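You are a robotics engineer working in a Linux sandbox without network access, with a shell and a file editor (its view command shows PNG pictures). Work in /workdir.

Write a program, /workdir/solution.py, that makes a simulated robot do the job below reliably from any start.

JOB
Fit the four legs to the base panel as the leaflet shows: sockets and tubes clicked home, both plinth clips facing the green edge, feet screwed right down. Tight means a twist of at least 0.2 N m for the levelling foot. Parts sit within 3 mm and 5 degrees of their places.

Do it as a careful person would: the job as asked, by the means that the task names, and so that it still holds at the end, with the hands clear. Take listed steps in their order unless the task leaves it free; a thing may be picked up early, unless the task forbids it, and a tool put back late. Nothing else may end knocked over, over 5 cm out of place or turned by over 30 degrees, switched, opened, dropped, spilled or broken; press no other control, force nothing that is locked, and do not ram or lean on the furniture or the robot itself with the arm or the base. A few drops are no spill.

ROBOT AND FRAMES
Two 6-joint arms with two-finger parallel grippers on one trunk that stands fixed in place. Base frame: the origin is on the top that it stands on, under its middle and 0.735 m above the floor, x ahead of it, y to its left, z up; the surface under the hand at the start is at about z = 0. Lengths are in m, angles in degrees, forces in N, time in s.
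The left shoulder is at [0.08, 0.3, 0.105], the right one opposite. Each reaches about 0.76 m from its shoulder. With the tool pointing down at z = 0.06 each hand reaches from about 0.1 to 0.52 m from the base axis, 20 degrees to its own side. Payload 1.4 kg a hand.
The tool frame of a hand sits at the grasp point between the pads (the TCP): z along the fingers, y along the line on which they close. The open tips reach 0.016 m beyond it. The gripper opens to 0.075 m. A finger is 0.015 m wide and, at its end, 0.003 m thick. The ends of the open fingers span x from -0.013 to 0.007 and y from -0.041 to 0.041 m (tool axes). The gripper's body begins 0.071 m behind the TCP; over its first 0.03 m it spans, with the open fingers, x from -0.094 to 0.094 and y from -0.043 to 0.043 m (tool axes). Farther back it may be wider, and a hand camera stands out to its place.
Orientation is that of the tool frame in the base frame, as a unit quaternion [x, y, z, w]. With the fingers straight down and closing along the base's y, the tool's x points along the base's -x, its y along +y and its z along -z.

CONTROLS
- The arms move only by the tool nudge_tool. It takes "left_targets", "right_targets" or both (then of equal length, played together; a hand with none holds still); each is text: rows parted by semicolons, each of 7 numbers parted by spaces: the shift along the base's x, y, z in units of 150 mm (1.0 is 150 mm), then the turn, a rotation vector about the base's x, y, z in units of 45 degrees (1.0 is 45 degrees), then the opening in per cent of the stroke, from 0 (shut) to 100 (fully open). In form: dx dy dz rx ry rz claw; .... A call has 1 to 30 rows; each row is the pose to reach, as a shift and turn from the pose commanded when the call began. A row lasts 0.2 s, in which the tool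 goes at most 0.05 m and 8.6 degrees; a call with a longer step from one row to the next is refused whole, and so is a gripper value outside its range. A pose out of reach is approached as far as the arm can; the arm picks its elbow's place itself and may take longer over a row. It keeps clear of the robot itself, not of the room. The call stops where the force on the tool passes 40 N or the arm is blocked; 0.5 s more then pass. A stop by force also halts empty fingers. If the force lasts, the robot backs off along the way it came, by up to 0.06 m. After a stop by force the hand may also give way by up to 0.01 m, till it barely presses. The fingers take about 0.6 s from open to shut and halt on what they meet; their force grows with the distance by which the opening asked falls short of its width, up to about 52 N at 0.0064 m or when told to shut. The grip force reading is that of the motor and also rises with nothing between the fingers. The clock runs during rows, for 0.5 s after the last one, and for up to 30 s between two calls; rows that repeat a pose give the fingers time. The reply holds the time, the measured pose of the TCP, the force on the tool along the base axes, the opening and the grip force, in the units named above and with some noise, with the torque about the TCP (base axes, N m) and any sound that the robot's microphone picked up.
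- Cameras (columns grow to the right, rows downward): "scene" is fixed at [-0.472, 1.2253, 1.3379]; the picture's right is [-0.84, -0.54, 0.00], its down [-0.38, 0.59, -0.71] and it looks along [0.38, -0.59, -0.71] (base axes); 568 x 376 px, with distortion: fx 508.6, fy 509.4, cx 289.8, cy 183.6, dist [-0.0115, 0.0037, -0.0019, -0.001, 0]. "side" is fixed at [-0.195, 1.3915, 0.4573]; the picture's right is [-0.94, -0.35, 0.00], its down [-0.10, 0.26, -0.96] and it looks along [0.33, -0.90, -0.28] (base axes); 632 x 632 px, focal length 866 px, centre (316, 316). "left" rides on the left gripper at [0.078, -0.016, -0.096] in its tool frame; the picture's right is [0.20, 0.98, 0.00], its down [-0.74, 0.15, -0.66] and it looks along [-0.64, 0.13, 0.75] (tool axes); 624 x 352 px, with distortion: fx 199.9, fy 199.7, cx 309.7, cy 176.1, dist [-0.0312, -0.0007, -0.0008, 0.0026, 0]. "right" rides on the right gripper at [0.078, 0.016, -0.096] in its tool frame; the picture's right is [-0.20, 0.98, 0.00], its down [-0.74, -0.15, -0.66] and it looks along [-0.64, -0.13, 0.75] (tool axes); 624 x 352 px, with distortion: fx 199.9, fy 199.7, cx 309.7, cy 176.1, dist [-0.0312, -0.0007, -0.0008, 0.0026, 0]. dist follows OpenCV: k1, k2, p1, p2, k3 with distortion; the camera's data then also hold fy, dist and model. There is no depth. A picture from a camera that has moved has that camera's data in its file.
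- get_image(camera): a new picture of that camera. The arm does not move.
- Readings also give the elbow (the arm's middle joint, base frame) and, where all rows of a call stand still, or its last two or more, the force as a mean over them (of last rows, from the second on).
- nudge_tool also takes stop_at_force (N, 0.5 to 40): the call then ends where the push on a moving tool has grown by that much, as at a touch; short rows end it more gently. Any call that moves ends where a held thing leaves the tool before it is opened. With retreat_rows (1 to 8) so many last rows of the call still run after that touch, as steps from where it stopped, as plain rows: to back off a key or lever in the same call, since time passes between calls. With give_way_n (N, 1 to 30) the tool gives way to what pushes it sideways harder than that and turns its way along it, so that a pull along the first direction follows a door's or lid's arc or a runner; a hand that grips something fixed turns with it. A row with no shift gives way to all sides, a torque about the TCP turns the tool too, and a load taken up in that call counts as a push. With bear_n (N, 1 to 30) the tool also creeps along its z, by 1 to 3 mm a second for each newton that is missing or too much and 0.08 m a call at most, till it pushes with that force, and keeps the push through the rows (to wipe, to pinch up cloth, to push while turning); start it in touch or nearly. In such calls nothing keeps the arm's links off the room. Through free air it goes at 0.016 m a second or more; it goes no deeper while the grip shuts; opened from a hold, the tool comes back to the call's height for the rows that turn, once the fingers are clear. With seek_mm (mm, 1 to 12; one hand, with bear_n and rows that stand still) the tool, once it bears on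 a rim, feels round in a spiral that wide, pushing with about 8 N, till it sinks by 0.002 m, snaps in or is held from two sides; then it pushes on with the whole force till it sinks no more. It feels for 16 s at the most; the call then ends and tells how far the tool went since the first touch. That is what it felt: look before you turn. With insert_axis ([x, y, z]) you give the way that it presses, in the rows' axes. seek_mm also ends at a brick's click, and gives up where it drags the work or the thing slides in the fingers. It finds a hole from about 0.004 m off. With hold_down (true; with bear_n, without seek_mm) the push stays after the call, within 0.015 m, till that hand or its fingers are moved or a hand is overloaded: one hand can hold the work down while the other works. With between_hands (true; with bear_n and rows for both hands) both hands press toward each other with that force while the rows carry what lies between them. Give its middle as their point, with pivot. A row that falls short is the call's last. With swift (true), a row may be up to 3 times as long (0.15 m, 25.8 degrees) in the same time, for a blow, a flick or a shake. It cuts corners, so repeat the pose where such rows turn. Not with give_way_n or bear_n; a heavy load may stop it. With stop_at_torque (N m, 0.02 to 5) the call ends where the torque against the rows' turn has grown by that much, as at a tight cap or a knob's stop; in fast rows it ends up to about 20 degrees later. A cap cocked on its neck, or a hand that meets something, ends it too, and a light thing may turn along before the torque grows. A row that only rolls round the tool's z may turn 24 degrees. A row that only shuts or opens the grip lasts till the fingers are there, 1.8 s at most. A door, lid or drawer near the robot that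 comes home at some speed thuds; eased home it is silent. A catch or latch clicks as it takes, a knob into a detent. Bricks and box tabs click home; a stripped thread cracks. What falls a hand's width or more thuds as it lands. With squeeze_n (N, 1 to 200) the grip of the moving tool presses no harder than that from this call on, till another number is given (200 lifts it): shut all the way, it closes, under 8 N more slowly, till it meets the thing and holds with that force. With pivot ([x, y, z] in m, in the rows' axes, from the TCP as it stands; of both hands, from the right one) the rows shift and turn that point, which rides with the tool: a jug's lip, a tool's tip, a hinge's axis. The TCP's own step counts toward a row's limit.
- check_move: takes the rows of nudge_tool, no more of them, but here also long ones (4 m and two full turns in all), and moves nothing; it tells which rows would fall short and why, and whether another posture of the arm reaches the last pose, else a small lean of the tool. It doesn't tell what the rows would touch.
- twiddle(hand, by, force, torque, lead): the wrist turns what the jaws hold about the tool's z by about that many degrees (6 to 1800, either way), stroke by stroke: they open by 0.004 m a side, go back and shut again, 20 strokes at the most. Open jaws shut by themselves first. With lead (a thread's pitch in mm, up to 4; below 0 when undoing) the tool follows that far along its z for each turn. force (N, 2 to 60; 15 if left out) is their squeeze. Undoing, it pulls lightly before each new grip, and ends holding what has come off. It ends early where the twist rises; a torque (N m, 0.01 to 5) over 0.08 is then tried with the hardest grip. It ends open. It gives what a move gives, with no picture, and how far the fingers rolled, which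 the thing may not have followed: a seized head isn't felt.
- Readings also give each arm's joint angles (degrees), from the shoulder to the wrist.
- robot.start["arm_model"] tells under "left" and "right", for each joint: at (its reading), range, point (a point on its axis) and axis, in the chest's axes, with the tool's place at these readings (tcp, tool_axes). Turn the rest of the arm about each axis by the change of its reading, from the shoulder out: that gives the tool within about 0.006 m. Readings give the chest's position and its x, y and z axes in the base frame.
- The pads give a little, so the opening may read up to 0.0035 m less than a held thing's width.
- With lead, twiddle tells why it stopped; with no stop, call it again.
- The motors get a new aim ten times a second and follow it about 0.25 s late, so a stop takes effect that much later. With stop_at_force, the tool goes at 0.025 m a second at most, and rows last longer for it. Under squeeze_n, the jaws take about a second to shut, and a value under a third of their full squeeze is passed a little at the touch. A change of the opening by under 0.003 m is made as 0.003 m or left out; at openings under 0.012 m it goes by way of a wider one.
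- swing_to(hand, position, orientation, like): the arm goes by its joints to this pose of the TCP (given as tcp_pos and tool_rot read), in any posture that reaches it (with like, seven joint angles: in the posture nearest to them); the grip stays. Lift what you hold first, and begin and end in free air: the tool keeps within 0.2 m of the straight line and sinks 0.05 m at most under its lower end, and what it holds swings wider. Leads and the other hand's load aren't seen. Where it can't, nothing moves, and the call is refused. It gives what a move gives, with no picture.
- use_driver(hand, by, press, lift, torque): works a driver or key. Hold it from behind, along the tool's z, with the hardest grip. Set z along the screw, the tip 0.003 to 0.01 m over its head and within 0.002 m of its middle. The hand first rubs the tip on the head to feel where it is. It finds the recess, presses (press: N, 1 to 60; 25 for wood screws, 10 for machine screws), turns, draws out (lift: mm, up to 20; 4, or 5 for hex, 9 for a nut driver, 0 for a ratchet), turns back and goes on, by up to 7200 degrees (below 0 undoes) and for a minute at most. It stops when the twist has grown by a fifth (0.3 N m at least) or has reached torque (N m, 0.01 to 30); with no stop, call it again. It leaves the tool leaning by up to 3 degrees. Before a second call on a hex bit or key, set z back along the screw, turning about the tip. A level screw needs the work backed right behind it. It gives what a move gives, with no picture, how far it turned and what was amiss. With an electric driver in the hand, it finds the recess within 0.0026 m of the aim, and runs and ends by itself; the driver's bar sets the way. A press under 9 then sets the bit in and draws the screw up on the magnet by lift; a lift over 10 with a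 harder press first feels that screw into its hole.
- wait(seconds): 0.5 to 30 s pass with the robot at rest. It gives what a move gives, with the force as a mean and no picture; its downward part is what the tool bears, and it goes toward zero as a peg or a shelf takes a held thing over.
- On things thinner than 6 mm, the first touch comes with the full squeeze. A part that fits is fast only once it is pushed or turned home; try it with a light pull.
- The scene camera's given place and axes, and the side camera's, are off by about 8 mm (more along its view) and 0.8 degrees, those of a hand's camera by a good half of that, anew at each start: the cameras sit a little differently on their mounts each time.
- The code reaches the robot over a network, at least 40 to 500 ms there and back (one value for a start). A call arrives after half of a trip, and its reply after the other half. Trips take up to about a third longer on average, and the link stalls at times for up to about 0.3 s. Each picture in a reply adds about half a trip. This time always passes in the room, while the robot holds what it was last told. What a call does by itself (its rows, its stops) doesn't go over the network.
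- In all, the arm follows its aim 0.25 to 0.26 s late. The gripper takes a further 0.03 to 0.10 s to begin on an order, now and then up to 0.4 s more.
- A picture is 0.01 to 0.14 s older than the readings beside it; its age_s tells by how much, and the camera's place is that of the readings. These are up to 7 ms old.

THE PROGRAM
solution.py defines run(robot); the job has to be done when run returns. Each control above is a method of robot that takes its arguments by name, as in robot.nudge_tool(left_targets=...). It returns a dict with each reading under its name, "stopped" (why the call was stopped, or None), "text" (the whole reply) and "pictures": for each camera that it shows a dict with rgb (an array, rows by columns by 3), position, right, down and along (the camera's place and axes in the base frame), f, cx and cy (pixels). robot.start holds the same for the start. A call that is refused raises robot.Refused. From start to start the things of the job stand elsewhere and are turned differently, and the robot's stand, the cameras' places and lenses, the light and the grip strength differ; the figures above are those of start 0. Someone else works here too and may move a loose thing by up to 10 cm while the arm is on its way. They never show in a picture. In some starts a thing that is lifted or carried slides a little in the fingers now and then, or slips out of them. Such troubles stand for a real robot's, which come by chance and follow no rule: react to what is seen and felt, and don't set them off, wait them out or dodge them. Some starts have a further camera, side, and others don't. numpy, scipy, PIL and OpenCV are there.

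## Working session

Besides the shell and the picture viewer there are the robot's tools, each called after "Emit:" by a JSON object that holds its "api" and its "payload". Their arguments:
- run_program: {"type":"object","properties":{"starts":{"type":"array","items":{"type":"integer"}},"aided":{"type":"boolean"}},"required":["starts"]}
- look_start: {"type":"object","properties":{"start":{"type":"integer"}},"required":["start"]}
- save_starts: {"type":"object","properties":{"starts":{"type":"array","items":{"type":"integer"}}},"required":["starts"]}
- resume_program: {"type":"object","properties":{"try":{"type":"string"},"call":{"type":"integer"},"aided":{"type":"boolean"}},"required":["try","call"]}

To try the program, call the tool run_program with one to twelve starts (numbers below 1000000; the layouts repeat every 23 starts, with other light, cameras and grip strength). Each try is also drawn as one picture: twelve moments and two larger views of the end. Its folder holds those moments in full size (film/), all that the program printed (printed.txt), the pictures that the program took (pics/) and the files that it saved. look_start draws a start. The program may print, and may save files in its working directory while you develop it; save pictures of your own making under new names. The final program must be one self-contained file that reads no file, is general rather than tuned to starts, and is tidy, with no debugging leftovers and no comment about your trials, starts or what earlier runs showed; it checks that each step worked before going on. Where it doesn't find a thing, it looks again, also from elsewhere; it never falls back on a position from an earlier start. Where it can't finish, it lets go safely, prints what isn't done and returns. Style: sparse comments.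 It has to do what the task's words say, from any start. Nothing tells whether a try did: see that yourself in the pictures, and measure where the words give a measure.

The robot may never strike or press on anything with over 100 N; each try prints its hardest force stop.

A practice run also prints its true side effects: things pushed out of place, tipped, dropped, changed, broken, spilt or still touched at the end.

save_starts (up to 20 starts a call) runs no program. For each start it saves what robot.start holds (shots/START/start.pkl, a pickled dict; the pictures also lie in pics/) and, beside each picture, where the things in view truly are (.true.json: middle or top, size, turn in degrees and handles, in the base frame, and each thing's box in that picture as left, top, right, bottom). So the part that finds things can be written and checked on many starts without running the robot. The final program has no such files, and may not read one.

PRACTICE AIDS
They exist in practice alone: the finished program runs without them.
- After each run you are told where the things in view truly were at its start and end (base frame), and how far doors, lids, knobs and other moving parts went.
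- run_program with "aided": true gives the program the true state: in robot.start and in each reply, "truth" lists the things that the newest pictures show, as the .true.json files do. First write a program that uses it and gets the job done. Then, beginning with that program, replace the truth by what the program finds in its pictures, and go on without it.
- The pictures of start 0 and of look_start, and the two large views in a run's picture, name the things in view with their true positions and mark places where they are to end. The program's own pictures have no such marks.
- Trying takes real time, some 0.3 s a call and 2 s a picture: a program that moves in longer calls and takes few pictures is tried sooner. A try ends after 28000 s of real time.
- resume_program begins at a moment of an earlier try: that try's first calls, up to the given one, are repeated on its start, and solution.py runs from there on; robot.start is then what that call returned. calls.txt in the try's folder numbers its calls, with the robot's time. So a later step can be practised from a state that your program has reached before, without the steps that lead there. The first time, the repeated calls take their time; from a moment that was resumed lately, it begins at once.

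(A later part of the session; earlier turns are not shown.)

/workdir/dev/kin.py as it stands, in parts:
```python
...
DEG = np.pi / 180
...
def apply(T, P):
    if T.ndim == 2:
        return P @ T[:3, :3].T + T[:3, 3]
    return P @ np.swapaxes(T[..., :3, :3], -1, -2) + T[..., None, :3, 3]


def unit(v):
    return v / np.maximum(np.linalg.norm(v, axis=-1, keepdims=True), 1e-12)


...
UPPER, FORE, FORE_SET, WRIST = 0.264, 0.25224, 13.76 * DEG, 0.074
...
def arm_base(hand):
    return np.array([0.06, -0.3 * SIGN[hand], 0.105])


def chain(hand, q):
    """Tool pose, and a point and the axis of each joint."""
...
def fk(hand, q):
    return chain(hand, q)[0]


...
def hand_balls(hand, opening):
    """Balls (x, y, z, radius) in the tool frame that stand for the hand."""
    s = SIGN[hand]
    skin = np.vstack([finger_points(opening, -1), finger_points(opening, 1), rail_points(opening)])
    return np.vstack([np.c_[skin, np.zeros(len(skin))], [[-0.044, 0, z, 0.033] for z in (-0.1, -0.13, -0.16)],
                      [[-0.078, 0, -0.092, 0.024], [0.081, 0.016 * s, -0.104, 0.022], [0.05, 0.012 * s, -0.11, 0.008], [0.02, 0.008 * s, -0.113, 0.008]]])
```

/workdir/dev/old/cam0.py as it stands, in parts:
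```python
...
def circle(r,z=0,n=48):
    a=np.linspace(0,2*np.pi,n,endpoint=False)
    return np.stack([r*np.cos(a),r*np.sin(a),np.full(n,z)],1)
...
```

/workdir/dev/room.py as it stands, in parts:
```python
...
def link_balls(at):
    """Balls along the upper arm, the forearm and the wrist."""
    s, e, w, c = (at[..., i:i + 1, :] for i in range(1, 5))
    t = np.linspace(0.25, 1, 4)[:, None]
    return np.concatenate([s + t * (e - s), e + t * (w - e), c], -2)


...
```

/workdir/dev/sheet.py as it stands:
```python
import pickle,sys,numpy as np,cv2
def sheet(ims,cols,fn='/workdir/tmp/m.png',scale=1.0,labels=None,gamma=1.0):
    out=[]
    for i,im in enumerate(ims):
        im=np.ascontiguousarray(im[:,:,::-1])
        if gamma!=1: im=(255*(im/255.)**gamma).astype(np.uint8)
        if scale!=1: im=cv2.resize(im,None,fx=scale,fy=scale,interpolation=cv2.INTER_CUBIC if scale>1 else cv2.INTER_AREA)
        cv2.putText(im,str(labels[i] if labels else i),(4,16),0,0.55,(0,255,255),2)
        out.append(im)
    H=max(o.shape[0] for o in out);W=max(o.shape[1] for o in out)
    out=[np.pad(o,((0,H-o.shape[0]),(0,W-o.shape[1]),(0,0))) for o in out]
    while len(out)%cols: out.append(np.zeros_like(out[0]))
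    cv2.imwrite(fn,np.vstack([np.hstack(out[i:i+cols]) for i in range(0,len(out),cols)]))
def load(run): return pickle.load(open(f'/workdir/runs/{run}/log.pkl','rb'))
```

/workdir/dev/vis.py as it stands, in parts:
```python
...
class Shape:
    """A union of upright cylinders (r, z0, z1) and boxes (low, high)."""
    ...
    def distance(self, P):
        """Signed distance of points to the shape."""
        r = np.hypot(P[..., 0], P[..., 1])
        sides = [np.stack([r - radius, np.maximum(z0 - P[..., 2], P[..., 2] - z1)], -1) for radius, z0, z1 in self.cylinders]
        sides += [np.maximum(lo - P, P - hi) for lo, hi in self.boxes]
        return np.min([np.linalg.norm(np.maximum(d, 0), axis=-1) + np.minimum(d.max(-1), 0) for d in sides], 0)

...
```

```bash
cd /workdir/dev; export OMP_NUM_THREADS=1 OPENBLAS_NUM_THREADS=1; cat > t19.py <<'E'
from off import *
from scipy.optimize import least_squares
np.set_printoptions(suppress=True,precision=4,linewidth=200)
free,hit=pickle.load(open('/workdir/tmp/self.pkl','rb'))
a,b=hit[:,:6],hit[:,6:12]
step=np.linalg.norm((fk('left',a)-fk('left',b))[:,:3,3],axis=1)
fr=np.clip(hit[:,12]/step,0,1);edge=a+(b-a)*fr[:,None]
ok=(hit[:,13]<20)&(hit[:,12]<step*1.2)
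print(ok.mean());edge=edge[ok]
def prep(Q):
    T,at,_=chain('left',Q);return T,at
E,F=prep(edge),prep(free)
H0=np.array([[0.08,-0.016,-0.1,0.035],[-0.044,0,-0.11,0.045],[-0.044,0,-0.166,0.045],[0,0,-0.01,0.02],[-0.03,0.03,-0.06,0.03],[-0.03,-0.03,-0.06,0.03],[-0.08,0,-0.09,0.03],[0.04,0,-0.1,0.02]])
B0=np.array([0.06,0.04,0.045,0.15, 0.0,0.055, 0.04, 0.04, 0.05,0.04])
def dist(x,D,parts=False):
    T,at=D;H=x[:H0.size].reshape(-1,4);B=x[H0.size:]
    P=np.concatenate([apply(T,H[:,:3]),link_balls(at)[:,4:8]],1);r=np.r_[H[:,3],[B[6]]*4]
    def col(y): return np.sqrt((P[...,0]-B[0])**2+(P[...,1]-y)**2+np.maximum(P[...,2]-B[1],0)**2)-B[2]
    sh=np.linalg.norm(P-at[:,1:2],axis=2)-B[8]
    mast=np.hypot(P[...,0]-B[4],P[...,1])-B[5]
    s,e=at[:,1:2],at[:,2:3];t=np.clip(((P-s)*(e-s)).sum(2)/UPPER**2,0,1);up=np.linalg.norm(P-s-t[...,None]*(e-s),axis=2)-B[7];up[:,len(H):]=1
    osh=np.linalg.norm(P-[0.06,-0.3,0.105],axis=2)-B[9]
    d=np.stack([col(0.3),col(-0.3),sh,mast,up,osh],2)-r[None,:,None]
    return d.reshape(len(T),-1) if parts else d.min((1,2))
x0=np.r_[H0.ravel(),B0]
def res(x): return np.r_[dist(x,E),np.minimum(dist(x,F),0),0.05*(x-x0)]
x=x0
for sc in (0.01,0.004): x=least_squares(res,x,loss='soft_l1',f_scale=sc,max_nfev=40).x
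print(x[:H0.size].reshape(-1,4),x[H0.size:])
d=dist(x,E);print(np.percentile(d,[0.5,2,10,50,90,98,99.5]),np.percentile(dist(x,F),[0,.5,2,10]))
k=dist(x,E,True).argmin(1);import collections;print(sorted(collections.Counter((int(i)//6,int(i)%6) for i in k).items()))
for i in np.argsort(-d)[:12]: print(edge[i]/DEG,d[i],E[0][i,:3,3],divmod(k[i],6))
E
python3 t19.py
```

```text
0.9017713365539453
[[ 0.0766 -0.0185 -0.1165  0.0191]
 [-0.0305 -0.0139  0.1005  0.0266]
 [-0.031  -0.0337 -0.1228  0.0189]
 [-0.0129  0.033  -0.0013  0.0222]
 [-0.0081 -0.0451 -0.0577  0.02  ]
 [-0.0789 -0.0317 -0.0657  0.0255]
 [-0.0202  0.0403 -0.0754  0.0308]
 [-0.1619  0.0354 -0.0398  0.0268]] [ 0.0996  0.1611 -0.0052  0.15    0.0682 -0.0022  0.0207  0.048   0.0511  0.0384]
[-0.0176 -0.0122 -0.0058  0.0024  0.0271  0.0462  0.0564] [-0.0309 -0.0142 -0.0093 -0.0029]
[((0, 0), 7), ((0, 2), 199), ((0, 3), 20), ((0, 4), 239), ((1, 0), 9), ((1, 1), 2), ((1, 3), 7), ((1, 5), 1), ((2, 0), 5), ((2, 2), 32), ((2, 3), 16), ((2, 4), 1), ((3, 0), 7), ((3, 1), 1), ((3, 2), 36), ((3, 3), 11), ((4, 0), 3), ((4, 2), 100), ((4, 3), 24), ((4, 4), 2), ((5, 0), 3), ((5, 2), 15), ((5, 3), 44), ((6, 0), 5), ((6, 2), 190), ((6, 3), 19), ((6, 4), 3), ((7, 0), 8), ((7, 1), 1), ((7, 2), 1), ((7, 3), 31), ((7, 5), 6), ((8, 3), 10), ((9, 3), 13), ((10, 3), 15), ((11, 2), 3), ((11, 3), 31)]
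[ 82.3302  20.4105 130.5007  62.2973  -9.9416 -46.9773] 0.06527342275797791 [ 0.0797  0.4237 -0.0197] (np.int64(6), np.int64(2))
[-43.4896  34.7701 124.7978  74.2486  21.4103 -45.2015] 0.06167445280764189 [0.0842 0.1533 0.0099] (np.int64(3), np.int64(2))
[-107.9462   24.8297   71.1546   54.0486  -64.1657  -59.4736] 0.06015466824372012 [ 0.0475 -0.1707  0.2111] (np.int64(1), np.int64(1))
[105.0586  12.4652 131.9145  62.1136  14.5856 -31.1191] 0.06014942385660575 [0.0873 0.4445 0.0102] (np.int64(6), np.int64(2))
[ 89.196   45.7952 128.8957  70.9073  33.8665 -29.5725] 0.05798704233694986 [0.172  0.3922 0.0029] (np.int64(6), np.int64(2))
[  60.0869    5.6577  162.8607   24.8954  -57.5891 -106.9127] 0.05655502997902763 [ 0.0177  0.4627 -0.0567] (np.int64(6), np.int64(2))
[ 47.6134  57.3299 165.1471 -42.7489  69.7426 -86.9209] 0.05628380794394551 [ 0.2668  0.2725 -0.0641] (np.int64(11), np.int64(2))
[-73.5623   6.5657 142.7659  45.1279  -7.3311 -58.1227] 0.05562447425022567 [ 0.0854  0.158  -0.043 ] (np.int64(6), np.int64(2))
[-102.5725   36.6715   81.3698   53.3661  -32.301    72.7997] 0.05530286460657256 [ 0.0861 -0.1545  0.0626] (np.int64(9), np.int64(3))
[-84.9667  -7.7779 147.7477  44.7965 -12.4289  76.5484] 0.053287401863934644 [ 0.1512  0.1487 -0.008 ] (np.int64(2), np.int64(2))
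[109.7131   1.2276 129.2575  68.574    2.0579 -40.1431] 0.052693300640266616 [0.0447 0.4444 0.0404] (np.int64(3), np.int64(2))
[-75.5218   6.1454 128.3195  70.9117  -7.8885 -79.5813] 0.052429739429500674 [0.0789 0.1468 0.021 ] (np.int64(6), np.int64(2))
```

```bash
cd /workdir/dev; export OMP_NUM_THREADS=1 OPENBLAS_NUM_THREADS=1; cat > t20.py <<'E'
from off import *
free,hit=pickle.load(open('/workdir/tmp/self.pkl','rb'))
T,at,_=chain('left',free)
b=hand_balls('left',0.05)
rng=np.random.default_rng(0)
pts=[b[b[:,3]==0,:3]]+[c[:3]+c[3]*unit(rng.normal(size=(25,3))) for c in b[b[:,3]>0]]
cols=np.vstack([np.tile([255,255,255],(len(pts[0]),1))]+[np.tile([255,80,80] if c[0]>0 else [80,160,255],(25,1)) for c in b[b[:,3]>0]])
P=apply(T,np.vstack(pts)).reshape(-1,3);C=np.tile(cols,(len(T),1))
ims=[]
for z in (-0.03,0.0,0.02,0.045,0.08,0.12,0.16,0.2):
    im=np.zeros((420,700,3),np.uint8);k=(P[:,2]>z)&(P[:,2]<z+0.025)
    u,v=((0.55-P[k,1])*900).astype(int),((0.33-P[k,0])*900).astype(int);g=(u>=0)&(u<700)&(v>=0)&(v<420);im[v[g],u[g]]=C[k][g]
    for y in np.arange(-.2,.56,.1): im[:,min(699,int((0.55-y)*900))]=(0,70,0)
    for x in np.arange(-.1,.33,.1): im[int((0.33-x)*900)]=(0,70,0)
    cv2.circle(im,(int(.25*900),int(.27*900)),3,(0,255,255),-1);cv2.circle(im,(int(.55*900),int(.33*900)),3,(0,255,255),-1)
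    cv2.putText(im,str(z),(5,20),0,.7,(255,255,0),2);ims.append(im)
cv2.imwrite('/workdir/tmp/m.png',np.vstack([np.hstack(ims[i:i+2]) for i in range(0,8,2)])[:,:,::-1])
E
python3 t20.py
```

```text
(no output)
```

View /workdir/tmp/m.png

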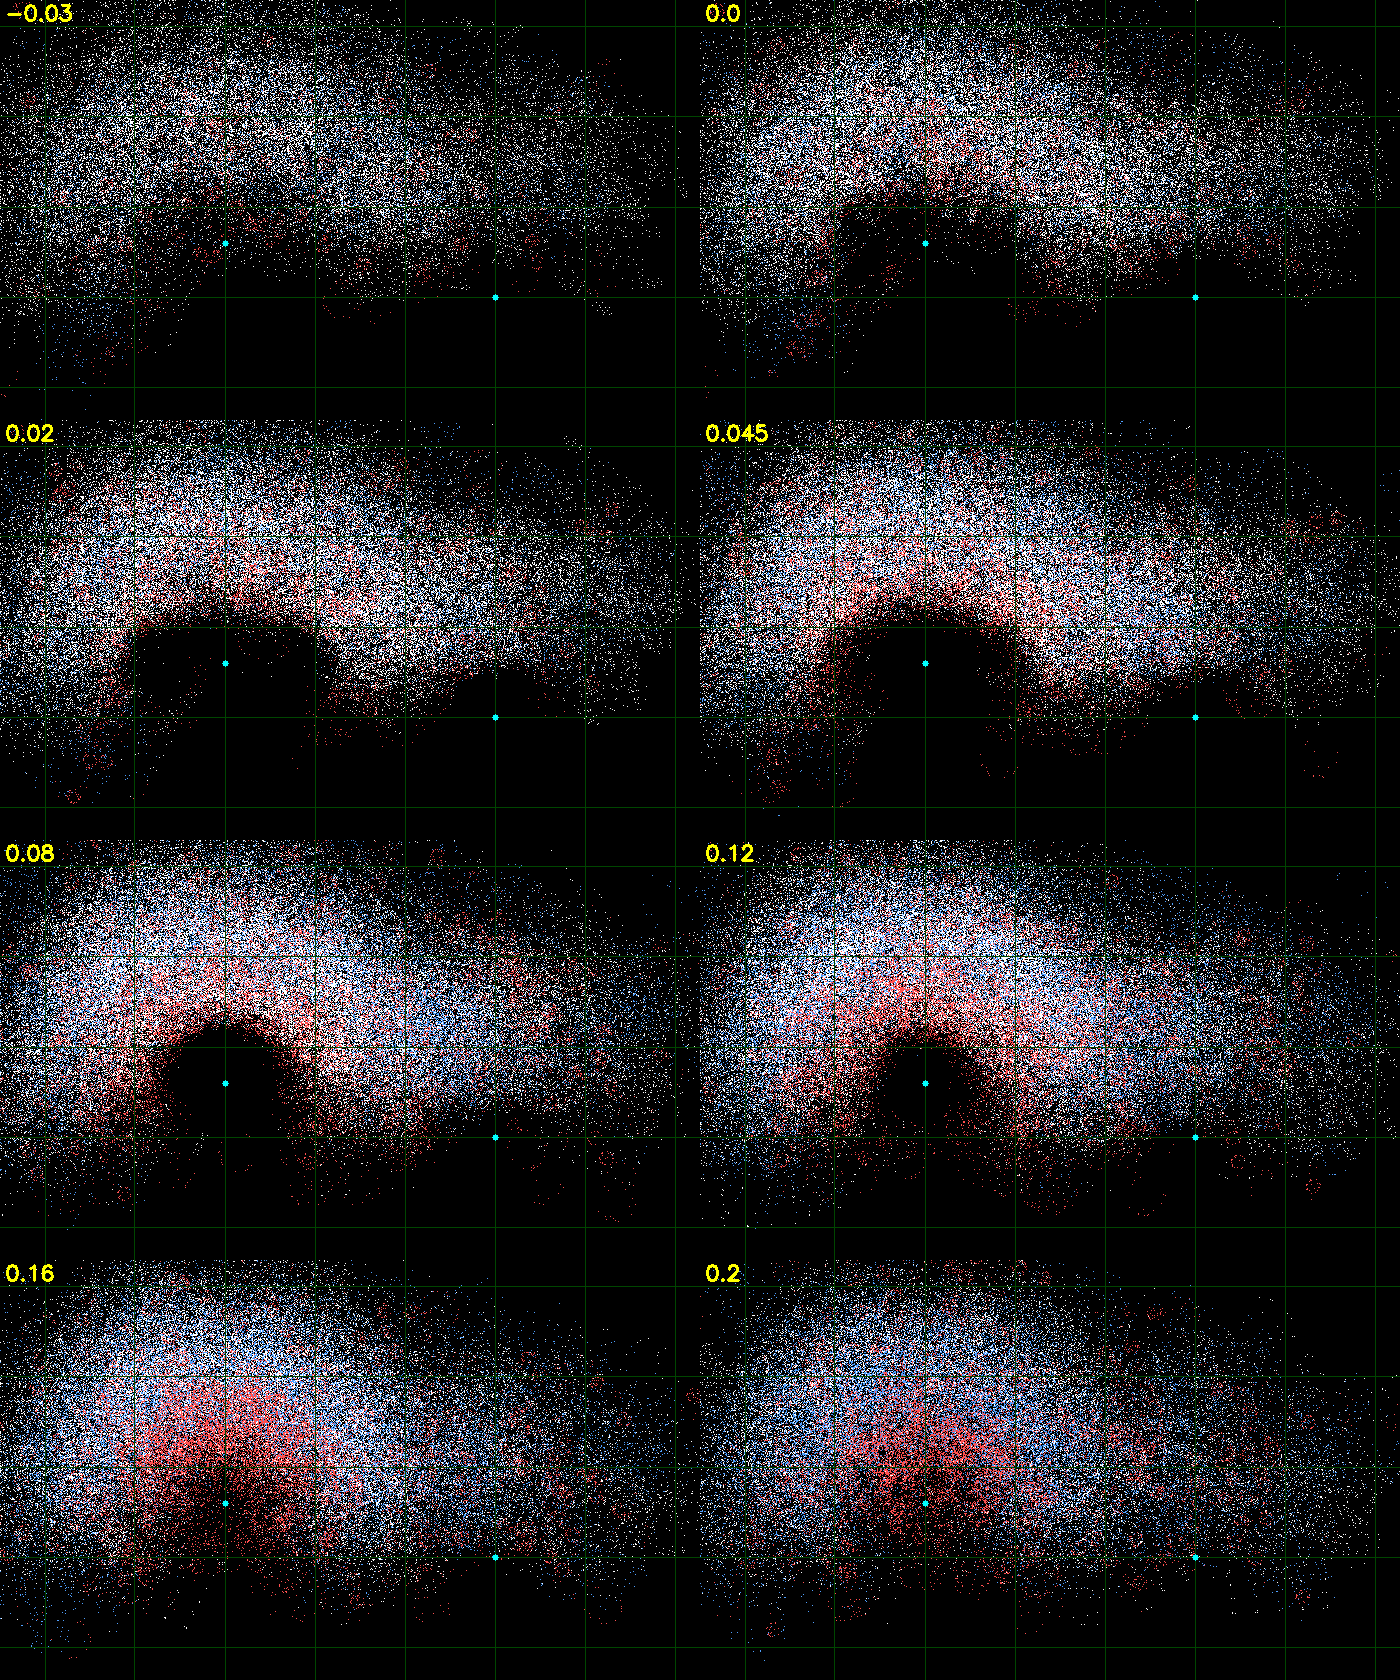

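```bash
cd /workdir/dev; export OMP_NUM_THREADS=1 OPENBLAS_NUM_THREADS=1; cat > t19.py <<'E'
from off import *
from scipy.optimize import least_squares
import collections
np.set_printoptions(suppress=True,precision=4,linewidth=200)
free,hit=pickle.load(open('/workdir/tmp/self.pkl','rb'))
a,b=hit[:,:6],hit[:,6:12]
step=np.linalg.norm((fk('left',a)-fk('left',b))[:,:3,3],axis=1)
fr=np.clip(hit[:,12]/step,0,1);edge=a+(b-a)*fr[:,None]
ok=(hit[:,13]<20)&(hit[:,12]<step*1.2)&(fk('left',edge)[:,2,3]>-0.03)
edge=edge[ok];claw=hit[ok,14];print(len(edge))
mode=sys.argv[1]
T,at,_=chain('left',edge)
B=np.array([hand_balls('left',0.075 if mode=='open' else c*.00075) for c in claw])
P=np.einsum('nij,nkj->nki',T[:,:3,:3],B[...,:3])+T[:,None,:3,3]
nb=(B[0,:,3]>0).sum();ns=B.shape[1]-nb
L=link_balls(at)[:,4:]
def dist(x):
    cam=apply(T,x[None,14:17]);Q=np.concatenate([P[:,:ns+4],cam,L],1)
    r=np.r_[[0]*ns,[x[0]]*3,x[1],x[2],[x[3]]*5]
    def foot(y):
        p=Q-[0.06,y,0];s=np.clip((x[4]-p[...,2])/(x[4]-x[5]),0,1)
        return np.sqrt(np.maximum(np.abs(p[...,0])-x[6]*s,0)**2+np.maximum(np.abs(p[...,1])-x[7]*s,0)**2+np.maximum(p[...,2]-x[4],0)**2)-(x[8]+(x[9]-x[8])*s)
    sh=np.linalg.norm(Q-at[:,1:2],axis=2)-x[10]
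    mast=np.hypot(Q[...,0]-x[17],Q[...,1])-x[11]
    s,e=at[:,1:2],at[:,2:3];t=np.clip(((Q-s)*(e-s)).sum(2)/UPPER**2,0,1);up=np.linalg.norm(Q-s-t[...,None]*(e-s),axis=2)-x[12]-(x[13]-x[12])*t;up[:,-5:]=1
    return np.stack([foot(.3),foot(-.3),sh,mast,up],2)-r[None,:,None]
x0=np.array([.033,.024,.02,.035, .09,.02,.035,.10,.06,.015, .055,.04,.045,.045, .081,-.016,-.104,0])
def res(x): return np.r_[dist(x).min((1,2)),0.05*(x-x0)]
x=x0
for sc in (0.006,0.003): x=least_squares(res,x,loss='soft_l1',f_scale=sc,max_nfev=20).x
print(x)
D=dist(x).reshape(len(T),-1);d=D.min(1);print(np.percentile(d,[0.5,2,10,50,90,98,99.5]))
k=D.argmin(1);who=lambda i:('finger' if i<ns-40 else 'rail' if i<ns else 'b%d'%(i-ns))
G=collections.defaultdict(list)
for i,v in zip(k,d): G[who(i//5),int(i%5)].append(v)
for g in sorted(G): print(g,len(G[g]),np.percentile(G[g],[0,10,50,90,100]))
for i in np.argsort(-d)[:8]: print(np.round(edge[i]/DEG),round(d[i],3),T[i,:3,3],who(k[i]//5),k[i]%5)
E
python3 t19.py open & python3 t19.py claw > /workdir/tmp/o2; wait; cat /workdir/tmp/o2
```

```text
1002
[ 0.0052 -0.0012  0.0162  0.0129  0.128   0.0448  0.0474  0.1336 -0.0052  0.      0.0462  0.0064  0.0462  0.0153  0.0872 -0.0192 -0.1104  0.0579]
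[-0.0161 -0.0101 -0.0042 -0.      0.0037  0.0177  0.03  ]
('b0', 3) 3 [-0.0009 -0.0004  0.0016  0.003   0.0033]
('b1', 0) 1 [-0.0052 -0.0052 -0.0052 -0.0052 -0.0052]
('b1', 3) 3 [-0.0069 -0.0052  0.002   0.002   0.002 ]
('b3', 3) 1 [0.0023 0.0023 0.0023 0.0023 0.0023]
('b4', 0) 43 [-0.0162 -0.0162 -0.0053  0.0027  0.025 ]
('b4', 1) 1 [0.0068 0.0068 0.0068 0.0068 0.0068]
('b4', 2) 102 [-0.0039 -0.0025 -0.0004  0.0022  0.0089]
('b4', 3) 19 [-0.0105 -0.0096 -0.002   0.013   0.0235]
('b4', 4) 166 [-0.0076 -0.0031  0.0012  0.004   0.0303]
('b5', 3) 5 [-0.009  -0.0089  0.0171  0.0272  0.0281]
('b6', 3) 5 [-0.0077 -0.0066  0.0001  0.0471  0.076 ]
('b7', 3) 7 [-0.0161 -0.0117 -0.0058  0.0135  0.0148]
('b8', 3) 22 [-0.0098 -0.0077  0.0014  0.019   0.03  ]
('b9', 0) 2 [-0.0129 -0.0129 -0.0127 -0.0125 -0.0124]
('b9', 2) 4 [0.0143 0.0152 0.0175 0.0186 0.019 ]
('b9', 3) 12 [-0.0108 -0.0089 -0.0056  0.0295  0.0367]
('finger', 0) 267 [-0.     -0.     -0.      0.0007  0.0316]
('finger', 1) 16 [-0.     -0.     -0.      0.0004  0.0017]
('finger', 2) 94 [-0.0034 -0.0017  0.0002  0.0026  0.0064]
('finger', 3) 54 [-0.0057 -0.0047 -0.0016  0.0046  0.0245]
('finger', 4) 2 [-0.0002  0.0001  0.0009  0.0018  0.0021]
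('rail', 0) 12 [-0.     -0.      0.0011  0.0071  0.0121]
('rail', 1) 1 [0.014 0.014 0.014 0.014 0.014]
('rail', 2) 112 [-0.0113 -0.0049 -0.001   0.0011  0.0063]
('rail', 3) 41 [-0.0056 -0.0035  0.0026  0.0161  0.0317]
('rail', 4) 7 [-0.0032 -0.0028 -0.0002  0.0007  0.0014]
[-108.   25.   71.   54.  -64.  -59.] 0.076 [ 0.0475 -0.1707  0.2111] b6 3
[-91.  10. 143.  17. -55.  54.] 0.037 [0.2121 0.0665 0.0338] b9 3
[-96.  -3. 136.  62. -49.  64.] 0.032 [0.1922 0.1154 0.1017] rail 3
[-101.   -6.  125.   81.  -19.   22.] 0.032 [0.1047 0.1673 0.1025] finger 0
[-96.  -1. 131.  70. -39.  17.] 0.03 [0.1598 0.1554 0.0892] b4 4
[-99.   6. 122. -20. -36. -19.] 0.03 [ 0.069  -0.1811  0.1636] b8 3
[-92.  11. 139.  25. -54.  63.] 0.03 [0.2099 0.0574 0.0412] b9 3
[-82.  50.  82.  63. -52.  22.] 0.028 [ 0.2492 -0.0401  0.0086] b5 3
1002
[ 0.0035 -0.0031  0.0075  0.0042  0.157   0.0565  0.0797  0.19   -0.0383 -0.0003  0.0519  0.0067  0.0522  0.02    0.0902 -0.0194 -0.1086  0.0637]
[-0.0108 -0.0078 -0.0054  0.0003  0.0047  0.0134  0.0219]
('b0', 0) 9 [-0.0032 -0.0032 -0.0032 -0.0022 -0.0004]
('b0', 1) 1 [-0.0032 -0.0032 -0.0032 -0.0032 -0.0032]
('b1', 1) 1 [-0.0032 -0.0032 -0.0032 -0.0032 -0.0032]
('b1', 3) 5 [-0.0074 -0.0055 -0.0024  0.0136  0.0219]
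('b2', 0) 2 [-0.0022 -0.0021 -0.0019 -0.0017 -0.0016]
('b2', 3) 2 [-0.0012  0.0002  0.0055  0.0109  0.0122]
('b3', 3) 1 [-0.0001 -0.0001 -0.0001 -0.0001 -0.0001]
('b4', 0) 66 [-0.0073 -0.0073 -0.0044 -0.0001  0.0097]
('b4', 1) 2 [-0.0073 -0.0068 -0.0048 -0.0028 -0.0023]
('b4', 2) 15 [-0.0033 -0.0025  0.0004  0.0017  0.0039]
('b4', 3) 15 [-0.0046 -0.0033  0.0105  0.0222  0.0284]
('b4', 4) 217 [-0.0078 -0.0029  0.0006  0.004   0.0107]
('b5', 3) 1 [-0.0003 -0.0003 -0.0003 -0.0003 -0.0003]
('b6', 3) 2 [0.0038 0.0042 0.0061 0.0079 0.0083]
('b7', 3) 4 [-0.0045 -0.004  -0.0025  0.0039  0.0065]
('b8', 3) 4 [-0.0006  0.0006  0.0059  0.0329  0.0434]
('b9', 0) 5 [-0.0039 -0.0039 -0.0039 -0.0039 -0.0039]
('b9', 1) 1 [0.0063 0.0063 0.0063 0.0063 0.0063]
('b9', 3) 7 [-0.0049 -0.0034  0.0011  0.0133  0.0157]
('finger', 0) 328 [0.0003 0.0003 0.0003 0.0003 0.0172]
('finger', 1) 32 [0.0003 0.0003 0.0003 0.0021 0.0134]
('finger', 2) 1 [-0.0002 -0.0002 -0.0002 -0.0002 -0.0002]
('finger', 3) 42 [-0.0063 -0.0054 -0.0027  0.0002  0.0086]
('finger', 4) 74 [-0.0116 -0.0072 -0.0029  0.008   0.0149]
('rail', 0) 8 [0.0003 0.0017 0.0031 0.0071 0.0148]
('rail', 1) 1 [0.0036 0.0036 0.0036 0.0036 0.0036]
('rail', 2) 6 [-0.0125 -0.0112 -0.0034  0.0068  0.0112]
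('rail', 3) 39 [-0.005  -0.0035  0.0005  0.0106  0.0814]
('rail', 4) 111 [-0.0173 -0.0079 -0.0019  0.012   0.0169]
[-108.   25.   71.   54.  -64.  -59.] 0.081 [ 0.0475 -0.1707  0.2111] rail 3
[-99.   6. 122. -20. -36. -19.] 0.043 [ 0.069  -0.1811  0.1636] b8 3
[-81.  10. 127.  21. -35. -38.] 0.028 [ 0.1826 -0.0121  0.0048] b4 3
[-68.   4. 136.  11.  14. -63.] 0.025 [ 0.115  -0.0367  0.0109] b4 3
[-90. -13. 140.  27. -53. -62.] 0.024 [0.1706 0.0378 0.0681] rail 3
[-86. -16. 130.   3. -25. -45.] 0.022 [ 0.1257 -0.0878  0.1762] b1 3
[-102.    2.  111.   20.  -61.  -60.] 0.021 [ 0.0972 -0.118   0.1844] rail 3
[-104.   19.   91.   49.  -32.   50.] 0.017 [ 0.0789 -0.1152  0.1289] b4 3
```

```bash
cd /workdir/dev; export OMP_NUM_THREADS=1 OPENBLAS_NUM_THREADS=1; python3 - <<'E'
s=open('t19.py').read()
a=s.index('def dist(x):');b=s.index('def res(x)')
s=s[:a]+'''def dist(x):
    cam=apply(T,x[None,14:17]);Q=np.concatenate([P[:,:ns+4],cam,L],1)
    r=np.r_[[0]*ns,[x[0]]*3,x[1],x[2],[x[3]]*5]
    def foot(y):
        p=Q-[0.06,y,0];s=np.clip((x[4]-p[...,2])/(x[4]-x[5]),0,1)
        d=np.stack([np.abs(p[...,0])-x[6]*s,np.abs(p[...,1])-x[7]*s,p[...,2]-x[4]],-1)
        return np.linalg.norm(np.maximum(d,0),axis=-1)+np.minimum(d.max(-1),0)-(x[8]+(x[9]-x[8])*s)
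    sh=np.linalg.norm(Q-at[:,1:2],axis=2)-x[10]
    mast=Shape([(x[11],-.1,.7)],[([-.05,-x[18],-.1],[x[17],x[18],x[19]])]).distance(Q)
    s,e=at[:,1:2],at[:,2:3];t=np.clip(((Q-s)*(e-s)).sum(2)/UPPER**2,0,1);up=np.linalg.norm(Q-s-t[...,None]*(e-s),axis=2)-x[12]-(x[13]-x[12])*t;up[:,-5:]=1
    return np.stack([foot(.3),foot(-.3),sh,mast,up],2)-r[None,:,None]
x0=np.array([.033,.024,.02,.035, .09,.02,.035,.10,.06,.015, .055,.035,.045,.045, .081,-.016,-.104,.05,.05,.03])
'''+s[b:]
s=s.replace('0.05*(x-x0)','0.25*(x-x0)')
open('t19.py','w').write(s)
E
python3 t19.py open > /workdir/tmp/o1 & python3 t19.py claw > /workdir/tmp/o2; wait; cat /workdir/tmp/o1;  head -3 /workdir/tmp/o2
```

```text
1002
[ 0.0087  0.0288  0.0171  0.0304  0.0866  0.0565  0.0417  0.1207  0.0511 -0.0136  0.046   0.0047  0.0462  0.0147  0.0866 -0.0189 -0.1092  0.0469  0.0352  0.0631]
[-0.0244 -0.0151 -0.006  -0.      0.006   0.0168  0.0303]
('b3', 0) 1 [-0.0052 -0.0052 -0.0052 -0.0052 -0.0052]
('b3', 1) 2 [-0.0128 -0.0093  0.0047  0.0187  0.0222]
('b3', 3) 23 [-0.0144 -0.0119  0.0005  0.0205  0.0254]
('b4', 0) 41 [-0.0274 -0.0124 -0.0024  0.0089  0.0182]
('b4', 1) 1 [0.0154 0.0154 0.0154 0.0154 0.0154]
('b4', 2) 31 [-0.0046 -0.003  -0.0009  0.0011  0.0032]
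('b4', 3) 28 [-0.0158 -0.0125 -0.0006  0.0128  0.0216]
('b4', 4) 263 [-0.0083 -0.0033  0.0002  0.0037  0.0344]
('b5', 3) 1 [0.0662 0.0662 0.0662 0.0662 0.0662]
('b6', 3) 2 [-0.0261 -0.024  -0.0155 -0.007  -0.0049]
('b7', 3) 3 [-0.0185 -0.0162 -0.0071  0.0011  0.0031]
('b8', 3) 12 [-0.031  -0.0261 -0.0025  0.0214  0.0263]
('b9', 0) 3 [-0.0073 -0.0058 -0.0001  0.0016  0.002 ]
('b9', 1) 1 [0.064 0.064 0.064 0.064 0.064]
('b9', 2) 7 [-0.003  -0.0012  0.0015  0.0035  0.0057]
('b9', 3) 27 [-0.0106 -0.01    0.0011  0.0135  0.0265]
('finger', 0) 180 [-0.0244 -0.0103  0.0006  0.0069  0.0392]
('finger', 1) 11 [-0.0035 -0.002   0.0004  0.0066  0.0139]
('finger', 2) 5 [0.0002 0.0003 0.0011 0.002  0.0021]
('finger', 3) 49 [-0.0156 -0.0047  0.0014  0.0121  0.0206]
('finger', 4) 89 [-0.0033 -0.0018  0.0002  0.0032  0.0063]
('rail', 0) 58 [-0.028  -0.0104 -0.0009  0.0067  0.0142]
('rail', 1) 4 [-0.0019 -0.0018 -0.0007  0.0022  0.0031]
('rail', 2) 7 [-0.0066 -0.005   0.0001  0.0038  0.0045]
('rail', 3) 34 [-0.013  -0.0063 -0.0011  0.0042  0.0103]
('rail', 4) 119 [-0.0114 -0.0047 -0.0009  0.0023  0.0074]
[-82.  50.  82.  63. -52.  22.] 0.066 [ 0.2492 -0.0401  0.0086] b5 3
[-82.  58.  68.  71. -58.  39.] 0.064 [ 0.2717 -0.0766  0.027 ] b9 1
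[-96.  -3. 136.  62. -49.  64.] 0.039 [0.1922 0.1154 0.1017] finger 0
[-101.   -6.  125.   81.  -19.   22.] 0.034 [0.1047 0.1673 0.1025] b4 4
[-89.   9. 139.  52. -49.  45.] 0.033 [0.2078 0.1435 0.0507] finger 0
[-96.  -1. 131.  70. -39.  17.] 0.03 [0.1598 0.1554 0.0892] b4 4
[-90.  15. 132.  52. -45.  12.] 0.026 [0.185  0.1292 0.0255] b9 3
[-94.   6. 132.  56. -60.  40.] 0.026 [0.2048 0.0992 0.103 ] b8 3
1002
[ 0.0263  0.013   0.011   0.0231  0.0848  0.0694  0.0599  0.1367  0.0241 -0.0243  0.0514  0.0051  0.0523  0.0198  0.0869 -0.0189 -0.1102  0.0494  0.0347  0.0827]
[-0.0242 -0.0159 -0.0075 -0.      0.0088  0.0172  0.0292]
```

```bash
cd /workdir/dev; export OMP_NUM_THREADS=1 OPENBLAS_NUM_THREADS=1; cat > t21.py <<'E'
from off import *
from scipy.optimize import least_squares
import collections
np.set_printoptions(suppress=True,precision=4,linewidth=200)
free,hit=pickle.load(open('/workdir/tmp/self.pkl','rb'))
a,b=hit[:,:6],hit[:,6:12]
step=np.linalg.norm((fk('left',a)-fk('left',b))[:,:3,3],axis=1)
fr=np.clip(hit[:,12]/step,0,1);edge=a+(b-a)*fr[:,None]
Te=fk('left',edge)
ok=(hit[:,13]<20)&(hit[:,12]<step*1.2)&(Te[:,2,3]>-0.02)&(abs(Te[:,2,1])<.5)
edge=edge[ok];print(len(edge))
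T,at,_=chain('left',edge)
B=hand_balls('left',0.075);B=B[B[:,3]==0]
L=link_balls(at)[:,4:]
def dist(x):
    H=np.vstack([B,[[-0.044,0,-0.11,x[0]],[-0.044,0,-0.15,x[0]],[-0.078,0,-0.092,x[1]],[0.0866,-0.019,-0.109,x[2]]]])
    Q=np.concatenate([apply(T,H[:,:3]),L],1);r=np.r_[H[:,3],[x[3]]*5]
    S=Shape([(x[4],-.11,x[5])],[([-x[6],-x[7],-.11],[x[6],x[7],x[8]]),([-x[9],-x[10],-.11],[x[9],x[10],x[11]])])
    mast=Shape([(x[12],-.1,.7),(x[13],-.1,x[14])]).distance(Q)
    s,e=at[:,1:2],at[:,2:3];t=np.clip(((Q-s)*(e-s)).sum(2)/UPPER**2,0,1);up=np.linalg.norm(Q-s-t[...,None]*(e-s),axis=2)-x[15]-(x[16]-x[15])*t;up[:,-5:]=1
    return np.stack([S.distance(Q-arm_base('left')),S.distance(Q-arm_base('right')),mast,up],2)-r[None,:,None]
x0=np.array([.033,.024,.017,.035, .055,0.0, .04,.105,-.08, .04,.08,-.05, .03,.055,.05, .046,.02])
def res(x):
    d=dist(x).min((1,2));return np.r_[d*np.where(d>0,3,1),0.25*(x-x0)]
x=least_squares(res,x0,loss='soft_l1',f_scale=0.015,max_nfev=25).x
print(x)
D=dist(x).reshape(len(T),-1);d=D.min(1);print(np.percentile(d,[0.5,2,10,50,90,98,99.5]))
ns=len(B);k=D.argmin(1);who=lambda i:('finger' if i<ns-40 else 'rail' if i<ns else 'b%d'%(i-ns))
G=collections.defaultdict(list)
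for i,v in zip(k,d): G[who(i//4),int(i%4)].append(v)
for g in sorted(G): print(g,len(G[g]),np.percentile(G[g],[0,10,50,90,100]))
for i in np.argsort(-d)[:8]: print(np.round(edge[i]/DEG),round(d[i],3),T[i,:3,3],who(k[i]//4),k[i]%4)
E
python3 t21.py
```

```text
898
[ 0.0269  0.0256  0.0167  0.0386  0.0378 -0.      0.0264  0.1132 -0.0456  0.0407  0.0959 -0.0448  0.0191  0.0506  0.0748  0.0482  0.0177]
[-0.0336 -0.0214 -0.009  -0.0023  0.0013  0.0046  0.0126]
('b0', 2) 1 [-0.0386 -0.0386 -0.0386 -0.0386 -0.0386]
('b1', 2) 1 [-0.0328 -0.0328 -0.0328 -0.0328 -0.0328]
('b1', 3) 4 [-0.0005 -0.0003  0.0004  0.002   0.0025]
('b2', 1) 1 [-0.0079 -0.0079 -0.0079 -0.0079 -0.0079]
('b2', 2) 8 [-0.0091 -0.0091 -0.0055  0.0016  0.0056]
('b2', 3) 1 [0.0007 0.0007 0.0007 0.0007 0.0007]
('b3', 0) 28 [-0.0106 -0.0097 -0.0052 -0.0011  0.0002]
('b3', 1) 1 [-0.0034 -0.0034 -0.0034 -0.0034 -0.0034]
('b3', 2) 24 [-0.0254 -0.0211 -0.0021  0.0016  0.0089]
('b3', 3) 274 [-0.0103 -0.0053 -0.0017  0.0012  0.0054]
('b5', 2) 3 [-0.0488 -0.0445 -0.0275 -0.0051  0.0005]
('b6', 2) 3 [-0.0298 -0.0277 -0.0196 -0.0139 -0.0125]
('b7', 2) 19 [-0.0537 -0.0375 -0.0087  0.012   0.0244]
('b8', 0) 6 [-0.0147 -0.0147 -0.0114 -0.0059 -0.0055]
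('b8', 1) 1 [0.0177 0.0177 0.0177 0.0177 0.0177]
('b8', 2) 21 [-0.0317 -0.0239 -0.0053  0.0018  0.0197]
('finger', 0) 180 [-0.0202 -0.0072 -0.0018  0.0016  0.005 ]
('finger', 1) 10 [-0.006  -0.0047 -0.0014  0.0015  0.0028]
('finger', 2) 36 [-0.0174 -0.0151 -0.0032  0.0038  0.0096]
('finger', 3) 98 [-0.0053 -0.0035 -0.0017  0.0009  0.0044]
('rail', 0) 38 [-0.0192 -0.0129 -0.003   0.0011  0.0269]
('rail', 1) 2 [-0.0002 -0.0002  0.0001  0.0003  0.0004]
('rail', 2) 29 [-0.0254 -0.0144 -0.0048 -0.0002  0.0085]
('rail', 3) 109 [-0.0133 -0.0068 -0.0029 -0.0006  0.0044]
[-89.   9. 139.  52. -49.  45.] 0.027 [0.2078 0.1435 0.0507] rail 0
[-96.  -3. 136.  62. -49.  64.] 0.024 [0.1922 0.1154 0.1017] b7 2
[-90.   9. 142.  37. -43.  47.] 0.02 [0.1969 0.1214 0.0146] b8 2
[-82.  58.  68.  71. -58.  39.] 0.018 [ 0.2717 -0.0766  0.027 ] b8 1
[-101.   -6.  125.   81.  -19.   22.] 0.014 [0.1047 0.1673 0.1025] b7 2
[-96.  -1. 131.  70. -39.  17.] 0.012 [0.1598 0.1554 0.0892] b7 2
[-90.   6. 147.  32. -36.  25.] 0.01 [ 0.1719  0.1453 -0.0168] rail 0
[-57.  13. 131.  51.  64. -95.] 0.01 [ 0.0575 -0.0021  0.0946] finger 2
```

```bash
cd /workdir/dev; cat find.py; ls ../runs/013_start7/*.pkl; cat t13.py
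```

```text
CELL = 0.0025
GRID = np.stack(np.meshgrid(np.arange(-0.05, 0.8, CELL), np.arange(-0.65, 0.8, CELL), indexing='ij'), -1)
PANEL_TOP = 0.018


def cell_of(xy):
    return tuple(np.moveaxis(np.clip(((xy - GRID[0, 0]) / CELL + 0.5).astype(int), 0, np.array(GRID.shape[:2]) - 1), -1, 0))


def top_view(shot, camera, image, z, grid=GRID):
    """The image laid on the level plane at height z, and where it is valid."""
    Q = apply(inv(camera), np.dstack([grid, np.full(grid.shape[:2], z)]))
    valid = shot.sees(Q.reshape(-1, 3)).reshape(Q.shape[:2])
    return cv2.remap(image, shot.project(Q).astype(np.float32), None, cv2.INTER_LINEAR), valid


def panel_guess(shot, camera):
    """A score and a rough pose for the best white square with a green edge."""
    rgb, valid = top_view(shot, camera, shot.rgb, PANEL_TOP, GRID[::2, ::2])
    if valid.sum() < 2000:
        return 0.0, None
    tone = np.log(rgb + 8.0)
    tone -= np.median(tone[valid], 0)
    white = cv2.erode(np.clip(tone.min(2) / 0.2, -1, 1).astype(np.float32), np.ones((2, 2))) * valid
    green = np.clip((tone[..., 1] - tone[..., 0] - 0.1) / 0.15, 0, 1).astype(np.float32) * valid
    green = cv2.dilate(green, np.ones((5, 5)))
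    cells = np.stack(np.meshgrid(*[np.arange(-48, 49) * 2 * CELL] * 2, indexing='ij'), -1)
    best = 0.0, None
    for yaw in np.arange(0, 360, 6) * DEG:
        u, v = np.moveaxis(cells @ rz(yaw)[:2, :2], 2, 0)
        size = np.maximum(np.abs(u), np.abs(v))
        inside, around, edge = size < 0.12, (size > 0.14) & (size < 0.17), (np.abs(u + 0.133) < 0.004) & (np.abs(v) < 0.13)
        score = (cv2.filter2D(white, -1, inside / inside.sum() - 0.6 * around / around.sum(), borderType=cv2.BORDER_CONSTANT) +
                 cv2.filter2D(green, -1, edge / edge.sum() - 2.0 * inside / inside.sum(), borderType=cv2.BORDER_CONSTANT))
        at = np.unravel_index(score.argmax(), score.shape)
        if score[at] > best[0]:
            best = score[at], pose(rz(yaw), [*GRID[::2, ::2][at], PANEL_TOP])
    return best


def mosaic(views):
    """Brightness seen from above, 1 on the bare table, and how well each cell was seen."""
    total, weights = 0, 1e-6
    for shot, C in views:
        value, valid = top_view(shot, C, shot.rgb.max(2).astype(np.float32), 0.019)
        d2 = ((GRID - C[:2, 3]) ** 2).sum(2) + C[2, 3] ** 2
        w = valid * (C[2, 3] ** 2 / d2) ** 3 / d2
        if w.max() > 0.3:
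            total, weights = total + w * value / np.median(value[w > 0.1 * w.max()]), weights + w
    return np.where(weights > 0.1, total / weights, 1).astype(np.float32), weights


def litter(views, known):
    """Distance from each cell to the nearest coloured thing, such as a wooden block."""
    total, weights = 0, 1e-6
    for shot, C in views:
        rgb, valid = top_view(shot, C, shot.rgb, 0.018)
        d2 = ((GRID - C[:2, 3]) ** 2).sum(2) + C[2, 3] ** 2
        w = valid * (C[2, 3] ** 2 / d2) ** 3 / d2
        if w.max() > 0.3:
            tone = np.log(rgb + np.float32(25))
            tone -= np.median(tone[w > 0.1 * w.max()], 0)
            total, weights = total + w * (np.ptp(tone, axis=2) > 0.2) * (tone.max(2) > -0.45), weights + w
    coloured = cv2.morphologyEx((total / weights > 0.5).astype(np.uint8), cv2.MORPH_OPEN, np.ones((3, 3)))
    return cv2.distanceTransform((1 - coloured) * ~known, cv2.DIST_L2, 5) * CELL


def peaks(score, least, apart):
    n = int(2 * apart / CELL) | 1
    found = []
    for at in sorted(np.argwhere((score >= cv2.dilate(score, np.ones((5, 5)))) & (score > least)), key=lambda at: -score[tuple(at)]):
        if all(np.abs(at - other).max() > n // 2 for other in found):
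            found.append(at)
    return [tuple(at) for at in found]


def sightings(views, allowed):
    """Rough guesses from the view from above: lists of (kind, pose) that may explain one spot."""
    bright, _ = mosaic(views)
    dark = np.clip((0.72 - bright) / 0.2, 0, 1)
    cells = np.stack(np.meshgrid(*[np.arange(-28, 29) * CELL] * 2, indexing='ij'), -1)
    r = np.linalg.norm(cells, axis=2)

    def contrast(image, inside, around, weight):
        return cv2.filter2D(image, -1, inside / inside.sum() - weight * around / around.sum()) * allowed

    for at in peaks(contrast(dark, r < 0.022, (r > 0.036) & (r < 0.046), 0.7), 0.4, 0.015)[:30]:
        x, y = GRID[at]
        yield ([(kind, shift([x, y, z])) for kind, z in (('foot', 0.021), ('socket', 0.022), ('socket', 0.028), ('tube', 0.0535))] +
               [('socket', pose(rz(a) @ ry(27.5 * DEG), [x, y, 0.022])) for a in np.arange(0, 360, 45) * DEG])
    yaws, scores = np.arange(0, 180, 7.5) * DEG, []
    for yaw in yaws:
        u, v = np.abs(np.moveaxis(cells @ rz(yaw)[:2, :2], 2, 0))
        scores.append(contrast(dark, (u < 0.05) & (v < 0.013), (u < 0.066) & (v < 0.03) & ((u > 0.058) | (v > 0.022)), 0.7))
    for at in peaks(np.max(scores, 0), 0.55, 0.015)[:20]:
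        yaw = yaws[np.argmax([s[at] for s in scores])]
        yield [('tube', pose(rz(yaw + flip) @ ry(np.pi / 2), [*GRID[at], 0.017])) for flip in (0, np.pi)]
    yaws, scores = np.arange(0, 360, 15) * DEG, []
    pale = np.clip(bright, 0.5, 1.3)
    for yaw in yaws:
        u, v = np.moveaxis(cells @ rz(yaw)[:2, :2], 2, 0)
        v = np.abs(v)
        face = (np.abs(r - 0.0192) < 0.002) | ((u > 0.019) & (u < 0.035) & (v < 0.007)) | ((np.abs(u - 0.0335) < 0.002) & (v < 0.023))
        shade = (r < 0.017) + 0.8 * ((u > 0.012) & (u < 0.032) & (v < 0.021) & (r > 0.021)) + 0.3 * (np.abs(r - 0.0235) < 0.003)
        scores.append(likeness(pale, cv2.GaussianBlur(-np.minimum(shade, 1) * ~face, (0, 0), 0.6), (r < 0.027) | ((u > 0) & (u < 0.04) & (v < 0.026))))
    for at in peaks(np.max(scores, 0) * allowed, 0.6, 0.015)[:6]:
        yield [('clip', pose(rz(yaws[np.argmax([s[at] for s in scores])]), [*GRID[at], 0.009]))]


def likeness(image, pattern, window):
    """Normalised correlation with the pattern inside the window."""
    w = window / window.sum()
    pattern = (pattern - (pattern * w).sum()) * window
    variance = cv2.filter2D(image * image, -1, w) - cv2.filter2D(image, -1, w) ** 2
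    return cv2.filter2D(image, -1, pattern * w) / np.sqrt((np.maximum(variance, 0) + 0.03 ** 2) * (pattern ** 2 * w).sum())


def judge(views, kind, T, others, sigma, rng):
    """Slide and turn a guess on the table to where it best fits all views; gives its score and pose."""
    groups = []
    for shot, C in views:
        back = inv(C)
        e = outline(shot, SHAPES[kind], back @ T, [(o.shape, back @ o.pose) for o in others])
        if len(e.Q) >= 12:
            groups.append(e.group(adjoint(back @ shift(T[:3, 3])) * sigma, 36, SHAPES[kind].contrast))
    if not groups:
        return 0.0, T
    x, score = search([(s, uv, n, flow[..., sigma > 0]) for s, uv, n, flow in groups], rng, 150)
    d = np.zeros(6)
    d[sigma > 0] = x * sigma[sigma > 0]
    return score + 0.2 * (kind == 'clip'), pose(nudge(d)[:3, :3] @ T[:3, :3], T[:3, 3] + d[:3])


def best_views(views, p, most=5):
    rated = []
    for shot, C in views:
        d = C[:3, 3] - p
        seen = shot.sees(apply(inv(C), p + 0.02 * ring(8))).mean()
        rated.append(seen ** 2 * d[2] / np.linalg.norm(d) ** 2.5)
    return [views[i] for i in np.argsort(rated)[::-1][:most] if rated[i] > 0.25 * max(rated) > 0]


def detect(views, allowed, ground, others, rng):
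    """(score, kind, pose) of the parts seen, best first, no two in one place."""
    rated = []
    for guesses in sightings(views, allowed):
        guesses = [(kind, shift(ground[cell_of(T[:2, 3])] * EZ) @ T) for kind, T in guesses]
        near = best_views(views, guesses[0][1][:3, 3])
        tried = sorted([(*judge(near[:3], kind, T, others, spread(0.006, 0, 0, 10), rng), kind) for kind, T in guesses], key=lambda t: -t[0])
        rated += [(*judge(near, kind, T, others, spread(0.002, 0, 0, 6), rng), kind) for score, T, kind in tried[:4] if score > 0.15]
    found = []
    for score, T, kind in sorted(rated, key=lambda t: -t[0]):
        if score > 0.56 and all(clearance(kind, T, k, U) > -0.008 for _, k, U in found):
            found.append((score, kind, T))
    return found


def beads(kind, T):
    """Centres and the radius of spheres that roughly fill a part."""
    if kind == 'tube':
        return apply(T, np.linspace(-0.04, 0.04, 7)[:, None] * EZ), 0.017
    return T[None, :3, 3], 0.025


def clearance(kind, T, other, U):
    (a, ra), (b, rb) = beads(kind, T), beads(other, U)
    return np.linalg.norm((a[:, None] - b)[..., :2], axis=2).min() - ra - rb
../runs/013_start7/replies.pkl
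../runs/013_start7/state0062.pkl
../runs/013_start7/state0107.pkl
../runs/013_start7/state0163.pkl
../runs/013_start7/state0216.pkl
../runs/013_start7/state0253.pkl
../runs/013_start7/state0316.pkl
../runs/013_start7/state0366.pkl
../runs/013_start7/state0411.pkl
../runs/013_start7/state0449.pkl
../runs/013_start7/state0534.pkl
from off import *
exec(open('debug.py').read().split('def note')[0]); exec('def freeze'+open('debug.py').read().split('def freeze')[1])
kind=sys.argv[1]
for s in range(23):
    job=scene(s,int(sys.argv[2]) if len(sys.argv)>2 else 0);out=''
    job.litter=cv2.distanceTransform((np.abs(job.on_panel(GRID)).max(0)>.155).astype(np.uint8),cv2.DIST_L2,5)*CELL
    order=list(COUNT)
    job.parts=[p for p in job.parts if order.index(p.kind)>=order.index(kind)]
    holes=[0,1] if kind=='clip' else [2,3,0,1]
    seats=[Seat(job.panel,kind,h) for h in holes]
    for k in order[:order.index(kind)]:
        for h in ([0,1] if k=='clip' else range(4)):
            p=job.add(k,Seat(job.panel,k,h).pose);p.attach(job.panel)
            if h in holes: seats[holes.index(h)].below.append(p)
    t0=time.time()
    while seats and any(p.kind==kind and p.parent is None for p in job.parts):
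        try: p,a,g=job.choose(seats)
        except Halted as e: out+=' XXXX %s'%[p.T[:2,3] for p in job.parts if p.kind==kind and p.parent is None];break
        c=pick_costs(job,a,p,g).min();d=seat_costs(job,a,p,g.T,g.opening,seats[0]).min()
        out+=' | %s%d %.0f+%s'%(a.hand[0],g.tilt,c,'%.0f'%d if job.rests is None or d<job.rests[1].min() else 'R%.0f'%job.rests[1].min())
        p.T=seats.pop(0).T;p.parent=job.panel
    print(s,out,'%.0fs'%(time.time()-t0))
b=freeze(job);print(len(b));thaw(b,R)
```

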